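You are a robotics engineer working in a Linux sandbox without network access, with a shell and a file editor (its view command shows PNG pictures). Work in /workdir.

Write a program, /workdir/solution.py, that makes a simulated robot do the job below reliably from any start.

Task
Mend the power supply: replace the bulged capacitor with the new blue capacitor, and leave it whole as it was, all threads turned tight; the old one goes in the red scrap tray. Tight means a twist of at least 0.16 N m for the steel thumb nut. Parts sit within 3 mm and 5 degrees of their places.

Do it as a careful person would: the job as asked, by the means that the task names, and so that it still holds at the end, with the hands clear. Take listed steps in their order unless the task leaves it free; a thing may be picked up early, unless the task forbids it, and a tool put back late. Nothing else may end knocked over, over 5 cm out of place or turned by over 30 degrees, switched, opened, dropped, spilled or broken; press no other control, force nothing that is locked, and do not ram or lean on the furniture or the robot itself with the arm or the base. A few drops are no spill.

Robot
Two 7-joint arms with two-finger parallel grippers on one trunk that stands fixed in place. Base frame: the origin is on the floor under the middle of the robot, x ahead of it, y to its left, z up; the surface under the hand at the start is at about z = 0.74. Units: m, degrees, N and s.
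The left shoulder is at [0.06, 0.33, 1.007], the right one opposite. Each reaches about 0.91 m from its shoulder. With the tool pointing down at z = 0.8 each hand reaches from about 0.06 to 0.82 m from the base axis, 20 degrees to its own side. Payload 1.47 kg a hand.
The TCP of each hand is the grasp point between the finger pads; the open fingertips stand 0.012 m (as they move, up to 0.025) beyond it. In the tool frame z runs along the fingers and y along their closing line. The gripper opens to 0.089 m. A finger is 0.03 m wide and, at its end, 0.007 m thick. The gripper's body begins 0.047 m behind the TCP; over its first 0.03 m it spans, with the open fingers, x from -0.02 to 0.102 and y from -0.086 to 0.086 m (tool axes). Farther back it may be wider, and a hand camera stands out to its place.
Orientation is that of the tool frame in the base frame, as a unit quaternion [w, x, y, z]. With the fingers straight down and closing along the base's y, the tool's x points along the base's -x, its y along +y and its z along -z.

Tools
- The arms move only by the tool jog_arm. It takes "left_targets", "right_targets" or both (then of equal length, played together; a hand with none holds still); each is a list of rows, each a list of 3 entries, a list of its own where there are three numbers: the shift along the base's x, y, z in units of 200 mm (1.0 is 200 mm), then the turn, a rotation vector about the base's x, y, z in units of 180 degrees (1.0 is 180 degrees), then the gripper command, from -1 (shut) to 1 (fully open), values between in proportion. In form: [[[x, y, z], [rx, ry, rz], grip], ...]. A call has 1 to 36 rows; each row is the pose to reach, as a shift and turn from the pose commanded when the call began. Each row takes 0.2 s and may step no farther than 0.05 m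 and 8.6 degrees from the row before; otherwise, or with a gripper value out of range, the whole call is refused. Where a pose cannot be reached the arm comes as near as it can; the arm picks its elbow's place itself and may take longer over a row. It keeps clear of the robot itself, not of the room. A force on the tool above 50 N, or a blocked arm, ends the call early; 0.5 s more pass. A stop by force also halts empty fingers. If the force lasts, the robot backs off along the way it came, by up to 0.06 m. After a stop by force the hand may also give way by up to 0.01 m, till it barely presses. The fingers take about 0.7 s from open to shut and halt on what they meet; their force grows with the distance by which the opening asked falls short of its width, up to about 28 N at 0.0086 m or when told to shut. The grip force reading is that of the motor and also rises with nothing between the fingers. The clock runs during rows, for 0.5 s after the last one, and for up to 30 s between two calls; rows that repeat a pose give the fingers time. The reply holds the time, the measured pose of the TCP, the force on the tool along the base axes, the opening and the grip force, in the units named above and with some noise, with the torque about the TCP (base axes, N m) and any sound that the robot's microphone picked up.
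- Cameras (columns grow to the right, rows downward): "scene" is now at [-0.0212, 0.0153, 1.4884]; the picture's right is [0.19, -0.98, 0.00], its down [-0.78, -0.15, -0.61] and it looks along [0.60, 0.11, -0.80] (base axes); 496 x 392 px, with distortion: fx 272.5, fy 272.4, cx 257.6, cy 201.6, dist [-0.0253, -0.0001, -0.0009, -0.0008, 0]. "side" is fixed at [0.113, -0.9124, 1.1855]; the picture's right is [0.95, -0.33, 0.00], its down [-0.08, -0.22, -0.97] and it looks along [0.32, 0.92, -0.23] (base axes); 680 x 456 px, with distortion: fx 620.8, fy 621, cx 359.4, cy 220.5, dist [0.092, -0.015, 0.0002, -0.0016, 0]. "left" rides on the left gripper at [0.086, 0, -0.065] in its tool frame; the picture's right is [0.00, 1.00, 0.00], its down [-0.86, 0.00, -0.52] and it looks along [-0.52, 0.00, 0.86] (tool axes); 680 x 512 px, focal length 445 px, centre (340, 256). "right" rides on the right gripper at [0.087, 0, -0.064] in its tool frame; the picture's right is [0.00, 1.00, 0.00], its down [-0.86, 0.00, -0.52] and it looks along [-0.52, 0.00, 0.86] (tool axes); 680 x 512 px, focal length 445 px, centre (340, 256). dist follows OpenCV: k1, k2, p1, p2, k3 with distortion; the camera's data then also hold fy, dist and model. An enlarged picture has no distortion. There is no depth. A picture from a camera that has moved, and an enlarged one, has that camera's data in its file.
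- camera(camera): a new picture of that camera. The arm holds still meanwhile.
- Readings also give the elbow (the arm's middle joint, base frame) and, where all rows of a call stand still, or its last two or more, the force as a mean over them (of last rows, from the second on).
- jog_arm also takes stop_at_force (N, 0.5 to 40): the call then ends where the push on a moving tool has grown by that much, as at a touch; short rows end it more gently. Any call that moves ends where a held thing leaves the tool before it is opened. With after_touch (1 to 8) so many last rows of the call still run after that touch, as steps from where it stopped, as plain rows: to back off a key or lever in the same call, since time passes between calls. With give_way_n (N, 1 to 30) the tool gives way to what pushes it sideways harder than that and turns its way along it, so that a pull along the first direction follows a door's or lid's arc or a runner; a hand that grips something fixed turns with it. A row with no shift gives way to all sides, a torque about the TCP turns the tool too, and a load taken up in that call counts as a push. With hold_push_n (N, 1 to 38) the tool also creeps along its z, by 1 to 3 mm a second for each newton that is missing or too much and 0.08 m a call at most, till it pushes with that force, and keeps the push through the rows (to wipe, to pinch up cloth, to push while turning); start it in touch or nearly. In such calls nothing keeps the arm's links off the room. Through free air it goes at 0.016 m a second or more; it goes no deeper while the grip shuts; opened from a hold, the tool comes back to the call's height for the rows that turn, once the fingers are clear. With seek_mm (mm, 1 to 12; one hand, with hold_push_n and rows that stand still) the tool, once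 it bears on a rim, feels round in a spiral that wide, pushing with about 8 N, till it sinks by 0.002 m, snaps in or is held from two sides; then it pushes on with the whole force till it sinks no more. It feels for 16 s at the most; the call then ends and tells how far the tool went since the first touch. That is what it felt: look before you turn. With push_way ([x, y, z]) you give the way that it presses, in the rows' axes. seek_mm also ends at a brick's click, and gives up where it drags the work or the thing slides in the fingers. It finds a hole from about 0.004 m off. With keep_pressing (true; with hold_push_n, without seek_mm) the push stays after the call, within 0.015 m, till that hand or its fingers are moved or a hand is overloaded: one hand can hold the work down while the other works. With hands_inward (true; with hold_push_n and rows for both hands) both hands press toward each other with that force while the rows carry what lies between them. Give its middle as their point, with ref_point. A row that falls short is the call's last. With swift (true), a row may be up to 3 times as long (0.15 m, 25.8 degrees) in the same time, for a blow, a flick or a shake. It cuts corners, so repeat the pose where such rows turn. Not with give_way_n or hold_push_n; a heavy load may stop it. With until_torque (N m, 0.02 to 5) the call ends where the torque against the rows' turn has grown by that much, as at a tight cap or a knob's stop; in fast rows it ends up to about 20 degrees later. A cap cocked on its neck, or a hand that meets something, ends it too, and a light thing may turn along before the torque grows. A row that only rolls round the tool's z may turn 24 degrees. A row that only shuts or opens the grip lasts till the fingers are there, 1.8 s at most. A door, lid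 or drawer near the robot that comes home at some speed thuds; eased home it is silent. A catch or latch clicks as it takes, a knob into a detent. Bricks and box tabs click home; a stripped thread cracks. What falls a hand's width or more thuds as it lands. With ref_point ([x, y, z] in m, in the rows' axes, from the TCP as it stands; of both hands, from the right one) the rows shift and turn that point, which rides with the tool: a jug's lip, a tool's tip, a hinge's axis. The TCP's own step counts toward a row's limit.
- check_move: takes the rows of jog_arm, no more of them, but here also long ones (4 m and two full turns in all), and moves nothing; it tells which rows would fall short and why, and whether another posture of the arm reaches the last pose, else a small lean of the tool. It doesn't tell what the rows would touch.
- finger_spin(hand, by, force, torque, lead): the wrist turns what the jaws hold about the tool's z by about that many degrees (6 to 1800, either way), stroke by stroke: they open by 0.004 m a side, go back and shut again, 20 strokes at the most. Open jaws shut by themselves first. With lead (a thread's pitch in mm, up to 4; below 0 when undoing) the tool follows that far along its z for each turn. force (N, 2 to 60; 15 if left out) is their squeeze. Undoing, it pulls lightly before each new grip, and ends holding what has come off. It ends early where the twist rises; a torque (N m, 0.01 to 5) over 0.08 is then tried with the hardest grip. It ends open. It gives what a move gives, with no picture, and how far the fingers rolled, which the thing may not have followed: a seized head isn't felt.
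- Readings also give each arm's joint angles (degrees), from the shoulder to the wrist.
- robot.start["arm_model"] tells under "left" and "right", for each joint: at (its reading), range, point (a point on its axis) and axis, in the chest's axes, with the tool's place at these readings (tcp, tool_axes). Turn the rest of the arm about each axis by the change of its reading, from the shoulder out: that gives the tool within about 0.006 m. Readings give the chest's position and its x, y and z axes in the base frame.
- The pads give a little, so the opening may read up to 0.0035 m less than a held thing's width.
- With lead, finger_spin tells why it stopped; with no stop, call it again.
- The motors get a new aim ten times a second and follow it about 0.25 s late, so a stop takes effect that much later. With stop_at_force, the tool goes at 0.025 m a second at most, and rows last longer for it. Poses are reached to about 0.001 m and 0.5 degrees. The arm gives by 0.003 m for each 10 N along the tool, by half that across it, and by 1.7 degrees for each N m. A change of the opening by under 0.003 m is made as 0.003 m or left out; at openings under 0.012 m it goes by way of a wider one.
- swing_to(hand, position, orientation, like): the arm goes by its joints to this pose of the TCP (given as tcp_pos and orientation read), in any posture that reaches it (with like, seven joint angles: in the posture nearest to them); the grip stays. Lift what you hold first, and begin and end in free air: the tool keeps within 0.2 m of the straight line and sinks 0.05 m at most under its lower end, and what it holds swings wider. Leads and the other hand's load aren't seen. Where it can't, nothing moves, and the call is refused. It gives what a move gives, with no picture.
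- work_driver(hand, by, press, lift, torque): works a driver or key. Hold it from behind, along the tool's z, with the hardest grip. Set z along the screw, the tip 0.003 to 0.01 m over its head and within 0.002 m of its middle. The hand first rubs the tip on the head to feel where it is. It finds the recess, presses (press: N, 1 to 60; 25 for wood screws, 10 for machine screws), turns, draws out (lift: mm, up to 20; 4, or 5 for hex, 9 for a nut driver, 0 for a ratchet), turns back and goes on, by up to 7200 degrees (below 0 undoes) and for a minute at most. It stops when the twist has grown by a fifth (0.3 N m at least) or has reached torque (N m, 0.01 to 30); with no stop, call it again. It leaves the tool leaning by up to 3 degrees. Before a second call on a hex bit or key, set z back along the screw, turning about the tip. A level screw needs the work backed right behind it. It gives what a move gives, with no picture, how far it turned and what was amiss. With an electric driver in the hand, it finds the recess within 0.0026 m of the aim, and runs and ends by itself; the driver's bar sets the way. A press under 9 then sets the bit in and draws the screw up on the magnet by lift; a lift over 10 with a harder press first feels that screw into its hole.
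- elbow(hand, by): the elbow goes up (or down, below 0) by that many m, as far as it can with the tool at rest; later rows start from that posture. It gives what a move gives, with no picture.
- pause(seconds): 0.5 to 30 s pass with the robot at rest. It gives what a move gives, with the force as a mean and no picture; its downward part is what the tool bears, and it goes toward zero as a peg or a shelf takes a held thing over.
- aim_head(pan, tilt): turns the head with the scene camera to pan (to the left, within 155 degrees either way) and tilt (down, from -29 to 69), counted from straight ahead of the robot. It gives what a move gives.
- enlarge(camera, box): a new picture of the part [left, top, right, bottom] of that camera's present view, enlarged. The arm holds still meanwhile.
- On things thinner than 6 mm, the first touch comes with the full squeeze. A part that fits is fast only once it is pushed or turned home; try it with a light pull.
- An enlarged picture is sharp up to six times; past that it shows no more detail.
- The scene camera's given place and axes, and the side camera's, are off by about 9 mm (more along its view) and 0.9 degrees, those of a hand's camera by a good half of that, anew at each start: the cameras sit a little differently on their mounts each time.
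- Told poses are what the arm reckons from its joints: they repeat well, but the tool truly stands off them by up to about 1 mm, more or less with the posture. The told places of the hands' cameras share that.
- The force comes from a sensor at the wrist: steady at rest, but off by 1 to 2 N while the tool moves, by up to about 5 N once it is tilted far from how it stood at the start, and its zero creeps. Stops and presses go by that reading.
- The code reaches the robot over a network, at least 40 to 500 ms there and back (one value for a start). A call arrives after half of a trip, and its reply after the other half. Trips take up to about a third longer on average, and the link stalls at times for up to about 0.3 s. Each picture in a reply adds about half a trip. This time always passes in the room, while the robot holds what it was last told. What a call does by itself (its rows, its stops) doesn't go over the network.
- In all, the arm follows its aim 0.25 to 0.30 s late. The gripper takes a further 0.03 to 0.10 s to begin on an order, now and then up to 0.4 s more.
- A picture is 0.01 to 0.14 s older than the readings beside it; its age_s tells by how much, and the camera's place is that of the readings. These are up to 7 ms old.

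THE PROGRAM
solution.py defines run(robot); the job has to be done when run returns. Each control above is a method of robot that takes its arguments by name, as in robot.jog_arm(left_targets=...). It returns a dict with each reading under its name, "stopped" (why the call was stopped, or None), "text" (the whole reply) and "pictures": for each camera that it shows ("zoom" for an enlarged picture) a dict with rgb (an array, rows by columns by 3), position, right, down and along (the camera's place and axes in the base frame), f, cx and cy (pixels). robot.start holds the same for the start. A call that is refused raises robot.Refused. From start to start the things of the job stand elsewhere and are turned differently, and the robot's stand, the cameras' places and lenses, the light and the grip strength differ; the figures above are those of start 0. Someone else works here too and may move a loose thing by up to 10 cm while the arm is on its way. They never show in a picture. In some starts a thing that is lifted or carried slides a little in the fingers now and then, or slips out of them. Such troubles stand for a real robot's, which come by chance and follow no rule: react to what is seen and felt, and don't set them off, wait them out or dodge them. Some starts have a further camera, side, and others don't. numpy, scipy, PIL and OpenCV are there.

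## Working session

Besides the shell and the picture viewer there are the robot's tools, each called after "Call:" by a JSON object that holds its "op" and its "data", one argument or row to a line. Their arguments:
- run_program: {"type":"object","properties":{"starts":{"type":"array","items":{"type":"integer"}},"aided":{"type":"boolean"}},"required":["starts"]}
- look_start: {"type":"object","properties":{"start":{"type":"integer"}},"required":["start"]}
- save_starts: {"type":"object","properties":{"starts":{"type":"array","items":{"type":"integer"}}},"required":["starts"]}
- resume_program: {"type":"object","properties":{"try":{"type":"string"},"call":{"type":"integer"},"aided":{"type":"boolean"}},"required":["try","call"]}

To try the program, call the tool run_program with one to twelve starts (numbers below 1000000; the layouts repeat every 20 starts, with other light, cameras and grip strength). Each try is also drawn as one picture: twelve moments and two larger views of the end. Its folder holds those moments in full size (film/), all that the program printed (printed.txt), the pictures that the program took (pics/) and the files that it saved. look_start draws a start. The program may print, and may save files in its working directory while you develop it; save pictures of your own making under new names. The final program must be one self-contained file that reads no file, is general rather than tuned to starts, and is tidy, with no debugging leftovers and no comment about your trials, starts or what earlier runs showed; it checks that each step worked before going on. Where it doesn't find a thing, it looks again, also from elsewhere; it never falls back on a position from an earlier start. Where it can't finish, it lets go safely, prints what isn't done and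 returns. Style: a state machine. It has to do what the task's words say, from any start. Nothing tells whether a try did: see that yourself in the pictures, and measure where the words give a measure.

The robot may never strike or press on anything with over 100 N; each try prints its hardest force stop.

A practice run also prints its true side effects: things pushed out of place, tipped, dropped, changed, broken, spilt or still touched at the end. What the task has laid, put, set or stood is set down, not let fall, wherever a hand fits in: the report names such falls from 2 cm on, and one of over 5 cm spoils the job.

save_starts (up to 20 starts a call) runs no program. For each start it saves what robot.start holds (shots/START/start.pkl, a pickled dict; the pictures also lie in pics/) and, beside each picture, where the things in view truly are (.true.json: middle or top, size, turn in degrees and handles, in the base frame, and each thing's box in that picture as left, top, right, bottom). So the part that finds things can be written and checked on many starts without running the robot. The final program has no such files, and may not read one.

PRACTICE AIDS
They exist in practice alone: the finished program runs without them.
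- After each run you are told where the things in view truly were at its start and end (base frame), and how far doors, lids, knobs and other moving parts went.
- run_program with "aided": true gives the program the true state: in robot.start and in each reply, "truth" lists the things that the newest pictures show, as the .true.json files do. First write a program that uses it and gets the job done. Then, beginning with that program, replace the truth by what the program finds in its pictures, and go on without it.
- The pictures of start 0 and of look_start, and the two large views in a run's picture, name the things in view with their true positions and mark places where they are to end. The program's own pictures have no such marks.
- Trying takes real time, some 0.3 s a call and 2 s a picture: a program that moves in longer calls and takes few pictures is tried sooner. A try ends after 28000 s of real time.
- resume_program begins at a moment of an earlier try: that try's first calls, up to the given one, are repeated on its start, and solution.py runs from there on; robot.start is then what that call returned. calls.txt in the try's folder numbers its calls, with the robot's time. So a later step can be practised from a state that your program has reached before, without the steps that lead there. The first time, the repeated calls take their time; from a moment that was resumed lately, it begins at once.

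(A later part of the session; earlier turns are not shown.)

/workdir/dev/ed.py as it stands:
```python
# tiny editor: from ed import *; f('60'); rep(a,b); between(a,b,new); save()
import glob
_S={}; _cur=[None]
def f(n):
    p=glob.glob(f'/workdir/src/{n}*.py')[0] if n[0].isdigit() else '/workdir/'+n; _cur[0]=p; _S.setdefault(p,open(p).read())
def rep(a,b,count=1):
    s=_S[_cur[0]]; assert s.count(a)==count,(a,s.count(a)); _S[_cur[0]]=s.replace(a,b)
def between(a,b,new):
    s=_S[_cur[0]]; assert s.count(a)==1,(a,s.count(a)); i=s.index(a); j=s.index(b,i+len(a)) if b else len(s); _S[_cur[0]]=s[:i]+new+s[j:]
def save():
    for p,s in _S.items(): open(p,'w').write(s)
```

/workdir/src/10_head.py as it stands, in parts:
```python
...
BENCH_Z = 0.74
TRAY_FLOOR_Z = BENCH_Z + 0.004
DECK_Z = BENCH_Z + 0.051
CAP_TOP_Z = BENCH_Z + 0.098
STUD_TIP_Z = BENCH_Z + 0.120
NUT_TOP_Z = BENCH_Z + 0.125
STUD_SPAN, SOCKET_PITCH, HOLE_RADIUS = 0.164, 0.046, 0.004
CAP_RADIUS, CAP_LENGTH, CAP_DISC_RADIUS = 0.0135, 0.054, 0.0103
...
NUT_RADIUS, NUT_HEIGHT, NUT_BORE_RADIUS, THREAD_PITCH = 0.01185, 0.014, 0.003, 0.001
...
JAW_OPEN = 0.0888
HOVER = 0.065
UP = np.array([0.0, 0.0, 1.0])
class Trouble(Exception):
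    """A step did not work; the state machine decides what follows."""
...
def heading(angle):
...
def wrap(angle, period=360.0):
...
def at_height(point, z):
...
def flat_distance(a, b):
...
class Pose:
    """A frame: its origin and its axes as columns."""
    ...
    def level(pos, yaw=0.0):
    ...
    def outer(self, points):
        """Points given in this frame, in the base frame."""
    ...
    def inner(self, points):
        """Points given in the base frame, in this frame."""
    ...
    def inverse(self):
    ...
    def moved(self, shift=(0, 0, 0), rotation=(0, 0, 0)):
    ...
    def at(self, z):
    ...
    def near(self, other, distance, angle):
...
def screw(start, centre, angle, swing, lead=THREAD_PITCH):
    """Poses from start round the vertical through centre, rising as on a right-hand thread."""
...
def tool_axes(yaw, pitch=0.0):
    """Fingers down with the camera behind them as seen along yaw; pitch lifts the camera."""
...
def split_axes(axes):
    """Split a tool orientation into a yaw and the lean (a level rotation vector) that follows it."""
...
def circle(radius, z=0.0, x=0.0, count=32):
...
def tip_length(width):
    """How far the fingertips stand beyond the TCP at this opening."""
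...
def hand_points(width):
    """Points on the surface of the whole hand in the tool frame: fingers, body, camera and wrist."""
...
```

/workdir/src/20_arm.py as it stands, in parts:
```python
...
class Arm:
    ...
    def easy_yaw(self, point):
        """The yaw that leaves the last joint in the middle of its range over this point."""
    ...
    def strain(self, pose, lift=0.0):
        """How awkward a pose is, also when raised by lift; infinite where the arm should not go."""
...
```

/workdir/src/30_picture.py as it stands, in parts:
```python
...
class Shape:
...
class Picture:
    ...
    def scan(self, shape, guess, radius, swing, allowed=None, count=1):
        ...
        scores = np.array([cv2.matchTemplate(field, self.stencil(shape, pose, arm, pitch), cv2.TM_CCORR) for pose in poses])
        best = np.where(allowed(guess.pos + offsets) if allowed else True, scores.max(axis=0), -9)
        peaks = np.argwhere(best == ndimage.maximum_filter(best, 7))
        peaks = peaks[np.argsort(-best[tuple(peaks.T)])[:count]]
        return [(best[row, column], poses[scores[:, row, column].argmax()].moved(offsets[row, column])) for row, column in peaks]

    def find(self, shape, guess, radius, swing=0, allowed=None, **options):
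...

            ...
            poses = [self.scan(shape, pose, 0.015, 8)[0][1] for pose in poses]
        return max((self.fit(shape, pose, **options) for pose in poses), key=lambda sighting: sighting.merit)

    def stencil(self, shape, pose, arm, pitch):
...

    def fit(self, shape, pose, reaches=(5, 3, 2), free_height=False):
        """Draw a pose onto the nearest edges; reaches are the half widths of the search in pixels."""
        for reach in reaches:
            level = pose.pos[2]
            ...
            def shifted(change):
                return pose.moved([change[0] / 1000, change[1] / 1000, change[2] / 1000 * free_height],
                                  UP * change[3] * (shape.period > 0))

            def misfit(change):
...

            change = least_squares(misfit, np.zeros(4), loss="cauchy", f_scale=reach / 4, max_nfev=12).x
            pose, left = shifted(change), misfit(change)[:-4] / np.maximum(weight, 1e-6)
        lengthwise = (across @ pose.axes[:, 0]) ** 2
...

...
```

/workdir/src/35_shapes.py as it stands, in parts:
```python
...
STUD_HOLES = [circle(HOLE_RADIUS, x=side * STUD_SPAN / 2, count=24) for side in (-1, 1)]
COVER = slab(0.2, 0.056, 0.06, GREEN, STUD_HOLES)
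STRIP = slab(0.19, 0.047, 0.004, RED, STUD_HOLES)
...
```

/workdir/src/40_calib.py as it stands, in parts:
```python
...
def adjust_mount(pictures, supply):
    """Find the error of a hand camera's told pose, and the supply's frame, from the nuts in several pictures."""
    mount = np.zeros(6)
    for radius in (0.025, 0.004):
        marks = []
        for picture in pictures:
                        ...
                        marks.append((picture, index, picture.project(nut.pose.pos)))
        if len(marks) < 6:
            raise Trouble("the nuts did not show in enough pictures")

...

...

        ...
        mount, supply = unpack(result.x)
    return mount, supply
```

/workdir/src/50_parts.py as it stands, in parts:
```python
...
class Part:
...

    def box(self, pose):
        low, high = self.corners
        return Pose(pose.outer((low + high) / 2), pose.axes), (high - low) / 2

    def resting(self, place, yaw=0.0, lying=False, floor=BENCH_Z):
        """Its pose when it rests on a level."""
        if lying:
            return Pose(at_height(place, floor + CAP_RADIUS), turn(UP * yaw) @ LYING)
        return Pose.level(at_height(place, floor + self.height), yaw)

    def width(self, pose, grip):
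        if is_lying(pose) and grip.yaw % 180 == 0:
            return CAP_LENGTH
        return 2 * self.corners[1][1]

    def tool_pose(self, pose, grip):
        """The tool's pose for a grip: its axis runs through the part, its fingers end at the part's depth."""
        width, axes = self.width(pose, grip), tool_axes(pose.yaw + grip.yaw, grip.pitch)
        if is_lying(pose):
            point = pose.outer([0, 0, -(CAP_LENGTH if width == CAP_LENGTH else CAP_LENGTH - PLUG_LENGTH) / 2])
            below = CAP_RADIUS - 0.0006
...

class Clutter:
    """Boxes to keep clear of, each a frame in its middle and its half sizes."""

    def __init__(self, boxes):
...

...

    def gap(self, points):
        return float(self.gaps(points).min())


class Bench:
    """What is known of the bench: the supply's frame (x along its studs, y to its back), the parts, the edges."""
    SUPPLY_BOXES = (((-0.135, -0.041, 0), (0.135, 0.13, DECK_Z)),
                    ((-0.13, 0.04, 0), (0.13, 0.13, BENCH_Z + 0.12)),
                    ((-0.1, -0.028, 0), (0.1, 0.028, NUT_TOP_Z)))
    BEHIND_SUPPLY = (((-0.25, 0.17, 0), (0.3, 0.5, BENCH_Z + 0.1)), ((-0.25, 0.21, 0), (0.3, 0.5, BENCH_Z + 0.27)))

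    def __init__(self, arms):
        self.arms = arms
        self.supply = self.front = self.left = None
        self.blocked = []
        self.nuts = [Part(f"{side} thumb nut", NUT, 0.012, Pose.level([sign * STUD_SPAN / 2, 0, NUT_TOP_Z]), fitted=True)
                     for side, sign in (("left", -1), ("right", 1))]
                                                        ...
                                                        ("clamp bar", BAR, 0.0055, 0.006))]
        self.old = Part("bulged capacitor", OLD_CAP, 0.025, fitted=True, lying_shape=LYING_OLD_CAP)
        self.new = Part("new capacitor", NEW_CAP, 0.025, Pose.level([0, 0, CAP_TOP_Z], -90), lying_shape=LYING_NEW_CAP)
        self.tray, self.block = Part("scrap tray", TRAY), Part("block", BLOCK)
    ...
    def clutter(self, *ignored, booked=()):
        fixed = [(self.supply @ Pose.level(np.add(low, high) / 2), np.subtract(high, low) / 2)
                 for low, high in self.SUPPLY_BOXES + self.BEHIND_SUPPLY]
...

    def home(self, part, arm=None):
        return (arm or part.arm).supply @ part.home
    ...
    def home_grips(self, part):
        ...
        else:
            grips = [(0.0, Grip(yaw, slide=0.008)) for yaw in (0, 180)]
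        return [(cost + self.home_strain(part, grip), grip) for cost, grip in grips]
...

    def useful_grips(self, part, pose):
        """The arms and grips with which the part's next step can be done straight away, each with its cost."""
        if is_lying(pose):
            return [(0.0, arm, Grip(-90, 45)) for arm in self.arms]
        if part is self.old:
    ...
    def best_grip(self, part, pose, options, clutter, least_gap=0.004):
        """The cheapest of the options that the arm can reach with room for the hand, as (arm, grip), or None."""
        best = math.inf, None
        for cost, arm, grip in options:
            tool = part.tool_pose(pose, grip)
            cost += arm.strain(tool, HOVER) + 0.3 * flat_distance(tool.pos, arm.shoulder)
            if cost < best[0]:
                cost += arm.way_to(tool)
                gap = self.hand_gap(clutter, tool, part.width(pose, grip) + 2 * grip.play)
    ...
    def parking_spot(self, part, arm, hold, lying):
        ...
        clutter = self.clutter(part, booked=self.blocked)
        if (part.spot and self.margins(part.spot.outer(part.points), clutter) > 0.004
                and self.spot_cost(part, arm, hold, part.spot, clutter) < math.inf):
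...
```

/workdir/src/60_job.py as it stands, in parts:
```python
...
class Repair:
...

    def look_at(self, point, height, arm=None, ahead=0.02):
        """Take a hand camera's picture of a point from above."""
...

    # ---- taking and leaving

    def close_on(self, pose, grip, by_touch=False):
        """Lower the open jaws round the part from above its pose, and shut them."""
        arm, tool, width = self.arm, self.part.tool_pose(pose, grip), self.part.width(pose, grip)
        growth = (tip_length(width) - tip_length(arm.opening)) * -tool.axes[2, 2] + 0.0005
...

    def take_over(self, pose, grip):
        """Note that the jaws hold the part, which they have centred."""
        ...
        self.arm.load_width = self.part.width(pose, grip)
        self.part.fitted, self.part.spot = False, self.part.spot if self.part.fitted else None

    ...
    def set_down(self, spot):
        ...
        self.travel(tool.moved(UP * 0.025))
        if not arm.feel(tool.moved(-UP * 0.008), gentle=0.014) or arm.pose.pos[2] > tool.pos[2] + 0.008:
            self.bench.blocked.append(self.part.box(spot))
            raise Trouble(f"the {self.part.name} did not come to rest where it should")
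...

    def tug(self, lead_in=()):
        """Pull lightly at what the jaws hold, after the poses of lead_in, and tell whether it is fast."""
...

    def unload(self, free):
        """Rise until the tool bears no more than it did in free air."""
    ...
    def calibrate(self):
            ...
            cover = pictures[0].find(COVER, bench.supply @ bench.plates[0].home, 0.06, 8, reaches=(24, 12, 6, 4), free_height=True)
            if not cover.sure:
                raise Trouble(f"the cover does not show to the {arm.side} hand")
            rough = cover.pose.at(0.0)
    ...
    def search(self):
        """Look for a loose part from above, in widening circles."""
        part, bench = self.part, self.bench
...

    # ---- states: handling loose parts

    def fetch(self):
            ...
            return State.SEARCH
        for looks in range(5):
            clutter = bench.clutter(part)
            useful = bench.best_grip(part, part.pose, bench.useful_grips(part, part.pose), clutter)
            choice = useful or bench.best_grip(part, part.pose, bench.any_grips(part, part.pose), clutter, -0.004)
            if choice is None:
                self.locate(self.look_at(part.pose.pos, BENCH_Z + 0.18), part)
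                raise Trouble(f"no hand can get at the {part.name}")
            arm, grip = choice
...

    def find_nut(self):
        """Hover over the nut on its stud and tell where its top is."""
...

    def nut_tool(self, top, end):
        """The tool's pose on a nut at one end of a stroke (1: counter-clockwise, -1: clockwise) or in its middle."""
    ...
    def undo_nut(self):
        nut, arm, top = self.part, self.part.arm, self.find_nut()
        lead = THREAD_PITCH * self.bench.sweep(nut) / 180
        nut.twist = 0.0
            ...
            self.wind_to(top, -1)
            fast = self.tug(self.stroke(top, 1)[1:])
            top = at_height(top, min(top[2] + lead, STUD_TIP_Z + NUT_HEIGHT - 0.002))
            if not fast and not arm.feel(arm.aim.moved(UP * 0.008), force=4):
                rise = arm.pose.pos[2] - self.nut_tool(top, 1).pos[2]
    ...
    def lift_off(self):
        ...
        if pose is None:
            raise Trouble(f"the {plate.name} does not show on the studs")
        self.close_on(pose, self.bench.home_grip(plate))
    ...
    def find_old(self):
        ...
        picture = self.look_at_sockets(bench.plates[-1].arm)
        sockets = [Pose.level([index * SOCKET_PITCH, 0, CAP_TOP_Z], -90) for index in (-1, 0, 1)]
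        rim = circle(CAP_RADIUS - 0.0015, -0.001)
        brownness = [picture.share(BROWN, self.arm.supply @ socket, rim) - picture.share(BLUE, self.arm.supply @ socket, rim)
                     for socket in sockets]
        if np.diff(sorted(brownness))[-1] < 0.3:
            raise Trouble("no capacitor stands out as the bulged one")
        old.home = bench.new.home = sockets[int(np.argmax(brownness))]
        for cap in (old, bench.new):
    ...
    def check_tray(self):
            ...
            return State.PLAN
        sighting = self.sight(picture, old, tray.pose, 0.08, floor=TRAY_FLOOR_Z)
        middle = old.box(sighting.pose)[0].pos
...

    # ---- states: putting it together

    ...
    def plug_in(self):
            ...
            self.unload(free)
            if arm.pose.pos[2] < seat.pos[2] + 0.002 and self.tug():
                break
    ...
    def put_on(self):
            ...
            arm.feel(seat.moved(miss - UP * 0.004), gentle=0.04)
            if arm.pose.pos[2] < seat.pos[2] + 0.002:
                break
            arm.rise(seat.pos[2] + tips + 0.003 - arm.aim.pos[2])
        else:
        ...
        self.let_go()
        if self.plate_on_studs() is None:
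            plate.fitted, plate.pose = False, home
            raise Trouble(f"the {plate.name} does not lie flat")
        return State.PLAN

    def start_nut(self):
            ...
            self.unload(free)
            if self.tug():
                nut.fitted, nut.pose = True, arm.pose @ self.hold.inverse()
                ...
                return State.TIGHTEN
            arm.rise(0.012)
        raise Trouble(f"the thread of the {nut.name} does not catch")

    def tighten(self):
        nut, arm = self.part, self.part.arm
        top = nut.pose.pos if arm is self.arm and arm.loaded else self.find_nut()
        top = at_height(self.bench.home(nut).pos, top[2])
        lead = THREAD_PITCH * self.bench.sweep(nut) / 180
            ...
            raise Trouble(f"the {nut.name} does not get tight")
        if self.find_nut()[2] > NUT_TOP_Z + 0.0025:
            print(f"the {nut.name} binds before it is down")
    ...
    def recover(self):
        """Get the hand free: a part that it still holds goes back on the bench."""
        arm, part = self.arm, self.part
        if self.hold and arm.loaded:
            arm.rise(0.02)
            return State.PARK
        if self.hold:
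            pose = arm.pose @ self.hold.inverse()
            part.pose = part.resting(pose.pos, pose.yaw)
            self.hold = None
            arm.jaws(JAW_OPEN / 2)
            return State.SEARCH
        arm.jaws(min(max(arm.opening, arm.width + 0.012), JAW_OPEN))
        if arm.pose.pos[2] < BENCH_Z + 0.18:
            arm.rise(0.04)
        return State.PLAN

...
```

```bash
cd /workdir
cp -r src dev/src_021 && PYTHONPATH=dev python3 - <<'E'
from ed import *
# ---------------- pictures
f('30')
rep('''        best = np.where(allowed(guess.pos + offsets) if allowed else True, scores.max(axis=0), -9)
        peaks = np.argwhere(best == ndimage.maximum_filter(best, 7))
        peaks = peaks[np.argsort(-best[tuple(peaks.T)])[:count]]
''','''        best = scores.max(axis=0)
        peaks = np.argwhere(best == ndimage.maximum_filter(best, 7))
        peaks = peaks[np.argsort(-best[tuple(peaks.T)])[:60]]
        peaks = (peaks[allowed(guess.pos + offsets[tuple(peaks.T)])] if allowed else peaks)[:count]
''')
rep('''        return max((self.fit(shape, pose, **options) for pose in poses), key=lambda sighting: sighting.merit)
''','''        return max((self.fit(shape, pose, **options) for pose in poses or [guess]), key=lambda sighting: sighting.merit)
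''')
rep('''    def fit(self, shape, pose, reaches=(5, 3, 2), free_height=False):
        """Draw a pose onto the nearest edges; reaches are the half widths of the search in pixels."""
''','''    def fit(self, shape, pose, reaches=(5, 3, 2), free_height=False, tilts=()):
        """Draw a pose onto the nearest edges; reaches are the half widths of the search in pixels, tilts the free axes."""
        pivots = np.array([UP * (shape.period > 0), *tilts])
''')
rep('''                return pose.moved([change[0] / 1000, change[1] / 1000, change[2] / 1000 * free_height],
                                  UP * change[3] * (shape.period > 0))
''','''                return pose.moved(change[:3] * [0.001, 0.001, 0.001 * free_height], change[3:] @ pivots)
''')
rep('''least_squares(misfit, np.zeros(4), loss''','''least_squares(misfit, np.zeros(3 + len(pivots)), loss''')
rep('''misfit(change)[:-4] / np''','''misfit(change)[:len(weight)] / np''')
f('35')
rep('''COVER = slab(''','''HOLE = Shape([circle(HOLE_RADIUS, count=24)], [])
COVER = slab(''')
f('40')
rep("if len(marks) < 6:","if len(marks) < 5:")
rep('''    return mount, supply
''','''    pictures[0].remount(mount)
    skew = wrap(pictures[0].fit(COVER, supply.at(COVER_TOP_Z)).pose.yaw - supply.yaw)
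    best_known = stud_places(supply, 0.0)[Counter(index for _, index, _ in marks).most_common(1)[0][0]]
    return mount, screw(supply, best_known, skew, 90, lead=0)[-1]
''')
rep('''the supply's frame, from the nuts in several pictures."""''','''the supply's frame, from the nuts in several pictures.

    The first picture has to show the whole cover, whose long edges give the supply's yaw.
    """''')
f('10')
rep("STUD_TIP_Z = BENCH_Z + 0.120\n","COVER_TOP_Z = BENCH_Z + 0.111\nSTUD_TIP_Z = BENCH_Z + 0.120\n")
# ---------------- parts
f('50')
between('''    def box(self, pose):''','''    def resting''','''    def box(self, pose):
        """The level box around it in a pose."""
        frame = Pose.level(pose.pos, pose.yaw)
        points = frame.inner(pose.outer(np.vstack(self.shape.solids)))
        return box_between(frame, points.min(axis=0), points.max(axis=0))

    def boxes(self, pose):
        """The room that it takes up: the tray is hollow."""
        if self.shape is not TRAY:
            return [self.box(pose)]
        low, high = self.corners
        inner_low, inner_high = low + [0.008, 0.008, TRAY_FLOOR_Z - BENCH_Z], high - 0.008
        return [*(box_between(pose, low, np.where(axis, inner_low, high)) for axis in np.eye(3)),
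                *(box_between(pose, np.where(axis, inner_high, low), high) for axis in np.eye(3)[:2])]

    def floor(self, pose):
        frame, half = self.box(pose)
        return frame.pos[2] - half[2]

''')
rep('''class Clutter:
    """Boxes to keep clear of, each a frame in its middle and its half sizes."""
''','''def box_between(frame, low, high):
    """A box as the frame in its middle and its half sizes."""
    return frame @ Pose.level(np.add(low, high) / 2), np.subtract(high, low) / 2


class Clutter:
    """Level boxes to keep clear of."""
''')
rep('''        return float(self.gaps(points).min())
''','''        return float(self.gaps(points).min())

    def floors(self, points):
        """The height of the topmost surface under each point."""
        return np.max([np.where((np.abs(frame.inner(points)) < half)[..., :2].all(axis=-1), frame.pos[2] + half[2], BENCH_Z)
                       for frame, half in self.boxes], axis=0)

    def above(self, z):
        return Clutter([(frame, half) for frame, half in self.boxes if frame.pos[2] + half[2] > z])

    def shows(self, points, eye):
        """Whether no box stands between each point and the eye."""
        rays = (eye - points) / (eye - points)[:, 2:]
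        return self.gaps(points + np.arange(0, 0.1, 0.008)[:, None, None] * rays).min(axis=0) > -0.005
''')
between('''    SUPPLY_BOXES = (''','''    BEHIND_SUPPLY''','''    CHASSIS = (((-0.135, -0.041, 0), (0.135, 0.13, DECK_Z)),
               ((-0.117, 0.06, 0), (-0.033, 0.122, BENCH_Z + 0.12)), ((0.052, 0.066, 0), (0.108, 0.12, BENCH_Z + 0.11)),
               ((-0.091, -0.009, 0), (-0.073, 0.009, STUD_TIP_Z)), ((0.073, -0.009, 0), (0.091, 0.009, STUD_TIP_Z)))
''')
rep('''        self.blocked = []
''','''        self.blocked, self.misses = [], []
        self.sockets = [Pose.level([index * SOCKET_PITCH, 0, CAP_TOP_Z], -90) for index in (-1, 0, 1)]
''')
rep('''OLD_CAP, 0.025, fitted=True''','''OLD_CAP, 0.025, self.sockets[1], fitted=True''')
rep('''NEW_CAP, 0.025, Pose.level([0, 0, CAP_TOP_Z], -90), ''','''NEW_CAP, 0.025, self.sockets[1], ''')
between('''        fixed = [(self.supply @''','''    def home(self''','''        boxes = [box_between(self.supply, low, high) for low, high in self.CHASSIS + self.BEHIND_SUPPLY]
        boxes += [self.new.box(self.supply @ socket) for socket in self.sockets if not socket.near(self.new.home, 0.01, 180)]
        for part in self.parts:
            if part not in ignored and (part.fitted or part.pose):
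                boxes += part.boxes(self.supply @ part.home if part.fitted else part.pose)
        return Clutter(boxes + list(booked))

''')
rep("slide=0.008","slide=0.012")
rep('''        best = math.inf, None
        for cost, arm, grip in options:
            tool = part.tool_pose(pose, grip)
            cost += arm.strain(tool, HOVER) + 0.3 * flat_distance(tool.pos, arm.shoulder)
            if cost < best[0]:
''','''        best, clutter = (math.inf, None), clutter.above(part.floor(pose) + 0.003)
        for cost, arm, grip in options:
            tool = part.tool_pose(pose, grip)
            misses = sum(tool.near(miss, 0.005, 8) for miss in self.misses)
            cost += arm.strain(tool, HOVER) + 0.3 * flat_distance(tool.pos, arm.shoulder) + 2 * misses
            if cost < best[0] and misses < 2:
''')
rep('''        if (part.spot and self.margins''','''        if (part.spot and is_lying(part.spot) == lying and self.margins''')
rep('''    def useful_grips(self, part, pose):
        """The arms and grips with which the part's next step can be done straight away, each with its cost."""
        if is_lying(pose):
''','''    def in_tray(self, part):
        tray = self.tray
        return bool(part.pose and tray.pose) and all(abs(tray.pose.inner(part.box(part.pose)[0].pos)[:2]) < tray.corners[1][:2])

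    def useful_grips(self, part, pose):
        """The arms and grips with which the part's next step can be done straight away, each with its cost."""
        if is_lying(pose) and part is self.new:
''')
# ---------------- job
f('60')
between('''    def look_at(self, point''','''    # ---- taking and leaving''','''    def look_at(self, point, height, afresh=False):
        """Take a hand camera's picture of a point from above; afresh asks for another side than the present one."""
        clutter, views = self.bench.clutter(), []
        for arm, wrist in itertools.product(self.arms, range(-135, 136, 15)):
            yaw = arm.easy_yaw(point) + wrist
            wanted = Pose(at_height(point, height) + 0.01 * heading(yaw), tool_axes(yaw))
            pose = arm.drawn_in(wanted)
            cost = (min(arm.strain(pose), 9) / 3 + arm.way_to(pose) + 20 * flat_distance(pose.pos, wanted.pos)
                    + 300 * max(0.0, 0.015 - clutter.gap(pose.outer(hand_points(JAW_OPEN))))
                    + 3 * (afresh and abs(wrap(yaw - split_axes(self.arm.pose.axes)[0])) < 80))
            views.append((cost, arm, pose))
        _, arm, pose = min(views, key=lambda view: view[0])
        self.use(arm)
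        self.travel(pose, JAW_OPEN)
        return arm.look()

    # ---- seeing

    def sight(self, picture, part, around, radius, swing=180, floor=BENCH_Z):
        """The best sighting of a loose part that rests on a level within radius of a pose."""
        others, sightings = self.bench.clutter(part), []

        def possible(places):
            if floor > BENCH_Z + 0.01:
                return abs(others.floors(places) - floor) < 0.003
            return others.shows(places, picture.eye) if part.shape.size < 0.06 else others.gaps(places - UP * 0.002) > -0.015

        for lying, shape in enumerate([part.shape, part.lying_shape] if part.lying_shape else [part.shape]):
            guess = part.resting(around.pos, around.yaw, lying, floor)
            anyhow = lying != is_lying(around)
            sightings.append(picture.find(shape, guess, radius + CAP_LENGTH * anyhow, 180 if anyhow else swing,
                                          possible if radius > 0.03 or anyhow else None))
        best = max(sightings, key=lambda sighting: sighting.merit)
        beneath = others.floors(part.box(best.pose)[0].pos) - floor
        if 0.002 < beneath < 0.008 and part is not self.bench.tray:
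            ray = picture.eye - best.pose.pos
            return picture.fit(best.shape, best.pose.moved(ray * beneath / ray[2]))
        return best

    def locate(self, picture, part, radius=0.13):
        """Look for a loose part where it was, then on the bench around there. Tells whether it was found."""
        sighting = self.sight(picture, part, part.pose, 0.02, 12, part.floor(part.pose))
        if sighting.merit < 0.66:
            sighting = max(sighting, self.sight(picture, part, part.pose, radius), key=lambda seen: seen.merit)
        if sighting.sure:
            part.pose = stripe_pose(picture, sighting.pose) if sighting.shape is NEW_CAP else sighting.pose
        return sighting.sure

    def candidates(self, picture, part, around):
        """Where a lost part may be in a picture, on the bench or on top of other things; the likeliest first."""
        sightings = [self.sight(picture, part, around, 0.17)]
        for frame, half in self.bench.clutter(part).above(BENCH_Z + 0.012).boxes:
            if part.shape.size < 0.06 and 0.013 < min(half[:2]) < 0.1 and flat_distance(frame.pos, around.pos) < 0.17:
                sightings.append(self.sight(picture, part, frame, math.hypot(*half[:2]) + 0.02, floor=frame.pos[2] + half[2]))
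        return sorted((sighting for sighting in sightings if sighting.sure), key=lambda sighting: -sighting.merit)

    def measure_hold(self):
        """See how the part sits in the fingers."""
        part, picture, tool = self.part, self.arm.look(at_load=True), self.arm.pose
        guess = tool @ self.hold.inverse()
        if part in self.bench.plates:
            hole = min(stud_places(guess, guess.pos[2]), key=lambda place: flat_distance(place, picture.eye))
            mark = picture.find(HOLE, Pose.level(hole), 0.012, free_height=True)
            if not mark.sure:
                raise Trouble(f"the hole of the {part.name} does not show in the fingers")
            sighting = picture.fit(part.shape, guess.moved(at_height(mark.pose.pos - hole, 0.0)))
        else:
            sighting = picture.find(part.shape, guess, 0.012)
        slid = picture.fit(part.shape, sighting.pose, (14, 8, 5, 3, 2), free_height=True, tilts=[tool.axes[:, 1]])
        if slid.support > sighting.support and not slid.pose.near(sighting.pose, 0.002, 3):
            sighting = slid
        if sighting.support < 0.4:
            raise Trouble(f"the {part.name} does not sit well in the fingers")
        pose = cross_pose(picture, sighting.pose) if part is self.bench.new else sighting.pose
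        self.hold = pose.inverse() @ tool

''')
between('''        arm, tool, width = self.arm, self.part.tool_pose(pose, grip)''','''    def take_over''','''        arm, part = self.arm, self.part
        tool, width = part.tool_pose(pose, grip), part.width(pose, grip)
        growth = (tip_length(width) - tip_length(arm.opening)) * -tool.axes[2, 2] + 0.0005
        self.bench.misses.append(tool)
        met = arm.feel(tool.moved(-UP * (growth + 0.004) * by_touch))
        if met < by_touch or arm.pose.pos[2] > tool.pos[2] + np.clip(0.4 * part.depth, 0.002, 0.009):
            raise Trouble(f"the fingers did not get down round the {part.name}")
        if met:
            arm.rise(growth)
        arm.squeeze(width)
        self.bench.misses.pop()
        self.take_over(pose, grip)

''')
rep('''self.part.spot if self.part.fitted else None''','''self.part.spot if self.part.fitted else pose''')
rep('''or arm.pose.pos[2] > tool.pos[2] + 0.008:
            self.bench.blocked''','''or arm.pose.pos[2] > tool.pos[2] + max(self.part.depth - 0.005, 0.004):
            self.bench.blocked''')
between('''    def tug(self''','''    def unload''','''    def is_fast(self, free, lead_in=()):
        """After the poses of lead_in, pull lightly at what the jaws hold. If it is loose, it ends 10 mm higher."""
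        arm = self.arm
        path = [arm.aim, *lead_in]
        arm.follow(path + [path[-1].moved(UP * 0.002)] * 3)
        return free - arm.support > 1.8 or arm.feel(arm.aim.moved(UP * 0.008), force=4)

''')
rep('''            if not cover.sure:
                raise Trouble(f"the cover does not show to''','''            if cover.merit < 0.3:
                raise Trouble(f"the cover does not show to''')
between('''        """Look for a loose part from above, in widening circles."""''','''    # ---- states: handling loose parts''','''        """Look for a lost part: on the studs if it was lost there, then from above in widening circles."""
        part, bench = self.part, self.bench
        last = part.pose or bench.supply @ Pose.level([0.05, -0.12, BENCH_Z])
        if part in bench.nuts + bench.plates and flat_distance(last.pos, bench.home(part).pos) < 0.02:
            part.fitted = (self.nut_on_stud() if part.shape is NUT else self.plate_on_studs()) is not None
            if part.fitted:
                return State.PLAN
        part.pose, refuted = None, []
        rings = [last.pos + radius * heading(angle) for radius, step in ((0.17, 60), (0.34, 40)) for angle in range(0, 360, step)]
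        rings = [place for place in rings if bench.inland(place) > -0.02 and bench.supply.inner(place)[1] < 0.18 and place[0] > 0.25]
        for index, place in enumerate([last.pos, last.pos, *rings]):
            picture = self.look_at(place, BENCH_Z + 0.24, afresh=index == 1)
            for sighting in self.candidates(picture, part, Pose.level(place, last.yaw))[:2]:
                pose, floor = sighting.pose, part.floor(sighting.pose)
                if sighting.merit < 0.75 and not any(pose.near(other, 0.01, 180) for other in refuted):
                    closer = self.look_at(pose.pos, max(pose.pos[2] + 0.08, BENCH_Z + 0.17))
                    sighting = self.sight(closer, part, pose, 0.012, 8, floor)
                    refuted += [] if sighting.sure else [pose]
                if not any(pose.near(other, 0.01, 180) for other in refuted):
                    part.pose = sighting.pose
                    return State.PLAN
        part.pose = last if part is not bench.tray else None
        raise Trouble(f"the {part.name} is nowhere to be seen")

''')
rep('''        for looks in range(5):
            clutter = bench.clutter(part)
            useful = bench.best_grip(part, part.pose, bench.useful_grips(part, part.pose), clutter)
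            choice = useful or bench.best_grip(part, part.pose, bench.any_grips(part, part.pose), clutter, -0.004)
            if choice is None:
                self.locate(self.look_at(part.pose.pos, BENCH_Z + 0.18), part)
                raise''','''        useful = None
        for looks in range(5):
            clutter = bench.clutter(part)
            useful = bench.best_grip(part, part.pose, bench.useful_grips(part, part.pose), clutter, 0.0 if useful else 0.004)
            choice = useful or bench.best_grip(part, part.pose, bench.any_grips(part, part.pose), clutter, -0.006)
            if choice is None:
                if part is bench.old and bench.in_tray(part):
                    return State.CHECK_TRAY
                if not self.locate(self.look_at(part.pose.pos, BENCH_Z + 0.2, afresh=True), part):
                    return State.SEARCH
                raise''')
between('''    def find_nut(self):''','''    def nut_tool''','''    def nut_on_stud(self):
        """Hover over the nut's stud; tells where the nut's top is if it shows there, else None."""
        nut, arm = self.part, self.part.arm
        self.use(arm)
        home = self.bench.home(nut)
        for end in (0, 0.6):
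            self.travel(self.nut_tool(home.pos, end).moved(UP * 0.035), 2 * NUT_RADIUS + 0.012)
            picture = arm.look()
            sighting = picture.find(NUT, home, 0.012, free_height=True)
            if sighting.sure and flat_distance(sighting.pose.pos, home.pos) < 0.003:
                down = sighting.pose.pos[2] < NUT_TOP_Z + 0.0015
                return picture.fit(NUT, home).pose.pos if down else at_height(home.pos, sighting.pose.pos[2])
        return None

    def missing(self):
        """Note that the part is not in its place in the supply."""
        self.part.fitted, self.part.pose, self.part.twist = False, self.bench.home(self.part), 0.0
        return State.SEARCH

''')
rep('''        nut, arm, top = self.part, self.part.arm, self.find_nut()
''','''        nut, arm, top = self.part, self.part.arm, self.nut_on_stud()
        if top is None:
            return self.missing()
''')
rep('''self.tug(self.stroke(top, 1)[1:])''','''self.is_fast(arm.support, self.stroke(top, 1)[1:])''')
rep('''            if not fast and not arm.feel(arm.aim.moved(UP * 0.008), force=4):''','''            if not fast:''')
rep('''            raise Trouble(f"the {plate.name} does not show on the studs")''','''            return self.missing()''')
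rep('''        sockets = [Pose.level([index * SOCKET_PITCH, 0, CAP_TOP_Z], -90) for index in (-1, 0, 1)]
''','')
rep("for socket in sockets]","for socket in bench.sockets]")
rep("= sockets[int(","= bench.sockets[int(")
between('''        sighting = self.sight(picture, old, tray.pose, 0.08, floor=TRAY_FLOOR_Z)''','''    # ---- states: putting it together''','''        old.pose = old.resting(tray.pose.pos, floor=TRAY_FLOOR_Z) if self.scrapped else old.pose
        self.scrapped = self.locate(picture, old) and self.bench.in_tray(old)
        return State.PLAN

''')
rep("+ 0.002 and self.tug():","+ 0.002 and self.is_fast(free):")
rep('''            if arm.pose.pos[2] < seat.pos[2] + 0.002:
                break
            arm.rise(seat''','''            if arm.pose.pos[2] < seat.pos[2] + 0.005:
                break
            arm.rise(seat''')
rep('''        if self.plate_on_studs() is None:
            plate.fitted, plate.pose = False, home
            raise Trouble(f"the {plate.name} does not lie flat")
        return State.PLAN
''','''        return State.PLAN if self.plate_on_studs() else self.missing()
''')
rep('''            if self.tug():''','''            if self.is_fast(free):''')
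rep('''            arm.rise(0.012)
        raise Trouble(f"the thread''','''        raise Trouble(f"the thread''')
rep('''arm.loaded else self.find_nut()
''','''arm.loaded else self.nut_on_stud()
        if top is None:
            return self.missing()
''')
rep('''        if self.find_nut()[2] > NUT_TOP_Z + 0.0025:''','''        top = self.nut_on_stud()
        if top is None:
            return self.missing()
        if top[2] > NUT_TOP_Z + 0.0025:''')
rep('''            arm.rise(0.02)
            return State.PARK
        if self.hold:
            pose = arm.pose @ self.hold.inverse()
            part.pose = part.resting(pose.pos, pose.yaw)
            self.hold = None
            arm.jaws(JAW_OPEN / 2)
''','''            if not arm.feel(arm.aim.moved(UP * 0.02), force=8):
                return State.PARK
        if self.hold:
            pose = arm.pose @ self.hold.inverse()
            part.pose = part.resting(pose.pos, pose.yaw)
            self.let_go()
''')
rep('''        if self.hold and arm.loaded:
            if not arm.feel(arm.aim.moved(UP * 0.02), force=8):
                return State.PARK
''','''        if self.hold and arm.loaded and not arm.feel(arm.aim.moved(UP * 0.02), force=8):
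            return State.PARK
''')
save()
E
grep -n "def let_go" -A9 src/60_job.py; grep -n "def scrap_old" -A36 src/60_job.py; cat dev/t4.py
```

```text
186:    def let_go(self):
187-        """Open the jaws gently and draw the hand back along its fingers."""
188-        arm = self.arm
189-        width, self.hold = arm.width, None
190-        arm.jaws(width + 0.0055)
191-        arm.jaws(min(width + 0.014, JAW_OPEN))
192-        back = line(arm.aim, arm.aim.outer([0, 0, -0.032]), 0.011)
193-        arm.follow(back + line(back[-1], back[-1].pos + UP * (HOVER - 0.032), 0.02))
194-
195-    def set_down(self, spot):
486:    def scrap_old(self):
487-        bench, arm, old, tray = self.bench, self.arm, self.bench.old, self.bench.tray
488-        lying = is_lying(arm.pose @ self.hold.inverse())
489-        for looks in range(4):
490-            spots = [old.resting(tray.pose.pos, yaw, lying, TRAY_FLOOR_Z) for yaw in range(0, 360, 10)]
491-            spots = [spot.moved(at_height(spot.axes[:, 2], 0) * CAP_LENGTH / 2) for spot in spots]
492-            clutter = bench.clutter(old, tray)
493-            costs = [arm.strain(spot @ self.hold, HOVER) + arm.way_to(spot @ self.hold)
494-                     + 200 * max(0.0, 0.014 - bench.hand_gap(clutter, spot @ self.hold, arm.width + 0.014)) for spot in spots]
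495-            if min(costs) == math.inf:
496-                return State.PARK
497-            spot = spots[int(np.argmin(costs))]
498-            hover = (spot @ self.hold).moved(UP * 0.08)
499-            if looks and flat_distance(arm.pose.pos, hover.pos) < 0.02:
500-                break
501-            self.travel(arm.drawn_in(hover))
502-            if not self.locate(arm.look(), tray):
503-                tray.pose = None
504-                return State.PARK
505-        self.set_down(spot)
506-        return State.CHECK_TRAY
507-
508-    def check_tray(self):
509-        """See whether the old capacitor is in the tray."""
510-        old, tray = self.bench.old, self.bench.tray
511-        picture = self.look_at(tray.pose.pos, BENCH_Z + 0.18)
512-        if not self.locate(picture, tray):
513-            tray.pose = None
514-            return State.PLAN
515-        old.pose = old.resting(tray.pose.pos, floor=TRAY_FLOOR_Z) if self.scrapped else old.pose
516-        self.scrapped = self.locate(picture, old) and self.bench.in_tray(old)
517-        return State.PLAN
518-
519-    # ---- states: putting it together
520-
521-    def line_up(self, home, rise, gap):
522-        """Hover by rise over the part's place, see how it sits in the fingers, and line it up by gap over its place."""
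# offline planning on all layouts from truth
from off import *
from rect import truth
class R: pass
def world(s):
    r=R(); r.start=pickle.load(open(f'/workdir/shots/{s}/start.pkl','rb')); L=Link(r); arms=[Arm(L,'left'),Arm(L,'right')]
    B=Bench(arms); T=truth(s); c=T['green capacitor cover']
    B.supply=Pose.level(at_height(c['centre'],0),c['yaw']); B.front,B.left=0.303,0.233
    for a in arms: a.supply=B.supply
    B.tray.pose=B.tray.resting(T['red scrap tray']['centre'],T['red scrap tray']['yaw'])
    b=T.get('small plywood block') or {2:{'centre':[0.777,-0.131,0],'yaw':-59},12:{'centre':B.supply.outer([.205,.005,0]),'yaw':-45}}[s]
    B.block.pose=B.block.resting(b['centre'],b['yaw'])
    k=T['blue capacitor']; B.new.pose=B.new.resting(np.array(k['centre'])-0.027*heading(k['yaw']),k['yaw']-90,True)
    return B
def plot(B,hands,text):
    im=np.full((330,430,3),90,np.uint8)
    def px(P): q=B.supply.inner(P); return np.int32(np.stack([(q[...,0]+.27)*550,(.24-q[...,1])*550],-1))
    cv2.rectangle(im,tuple(px(B.supply.outer([-B.left,-B.front,0])).tolist()),(430,0),(200,200,190),-1)
    for f,h in B.clutter().boxes:
        P=f.outer(lattice((-1,1),(-1,1),(-1,1))*h); cv2.polylines(im,[cv2.convexHull(px(P))],True,(0,0,0),1)
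    for pts,col in hands:
        for p in px(pts): cv2.circle(im,tuple(p.tolist()),1,col,-1)
    cv2.putText(im,text,(2,12),0,0.42,(255,255,0),1); return im
if __name__=='__main__':
  ims=[]
  for s in ([int(a) for a in sys.argv[1:]] or range(20)):
    B=world(s); t0=time.time(); hands=[]; txt=f'{s}:'
    for p in B.nuts+B.plates+[B.new]: B.assign(p)
    txt+=' '.join(f'{p.arm.side[0]}{p.pitch or ""}' for p in B.nuts+B.plates+[B.new])
    cap=B.new; log=''; B.book_spots(); log+=f' book {time.time()-t0:.1f}s'
    for it in range(3):
        if not is_lying(cap.pose): break
        g=B.best_grip(cap,cap.pose,B.useful_grips(cap,cap.pose),B.clutter(cap)); ly=g is None
        if ly: g=B.best_grip(cap,cap.pose,B.any_grips(cap,cap.pose),B.clutter(cap),-0.01)
        if g is None: log+=' NOGRIP'; break
        tool=cap.tool_pose(cap.pose,g[1]); op=cap.width(cap.pose,g[1])+2*g[1].play; hold=cap.pose.inverse()@tool
        log+=f' [{g[0].side} {g[1].yaw} {g[1].pitch} {g[1].slide} {g[1].play} gap {B.hand_gap(B.clutter(cap),tool,op)*1000:.0f}]'
        hands.append((tool.outer(hand_points(op))[:-12],(255,0,0)))
        spot=B.parking_spot(cap,g[0],hold,ly)
        if spot is None: log+=' NOSPOT'; break
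        cap.pose=spot; hands.append(((spot@hold).outer(hand_points(op))[:-12],(0,0,255)))
    for p in B.nuts+B.plates:
        grip=min(B.home_grips(p),key=lambda o:o[0])[1]; home=B.home(p); hold=home.inverse()@p.tool_pose(home,grip); p.fitted=False
        spot=B.parking_spot(p,p.arm,hold,False); log+='' if p.spot in(None,spot) else ' rebooked'; p.spot=None
        if spot is None: log+=' NOSPOT '+p.name; continue
        p.pose=spot; hands.append(((spot@hold).outer(hand_points(p.width(spot,grip)+.014))[:66],(0,130,0)))
    g=B.best_grip(cap,cap.pose,B.useful_grips(cap,cap.pose),B.clutter(cap))
    print(txt,log,'capgrip',g and g[1].yaw,round(time.time()-t0,1),flush=True)
    ims.append(plot(B,hands,txt))
  sheet(ims,4)
```

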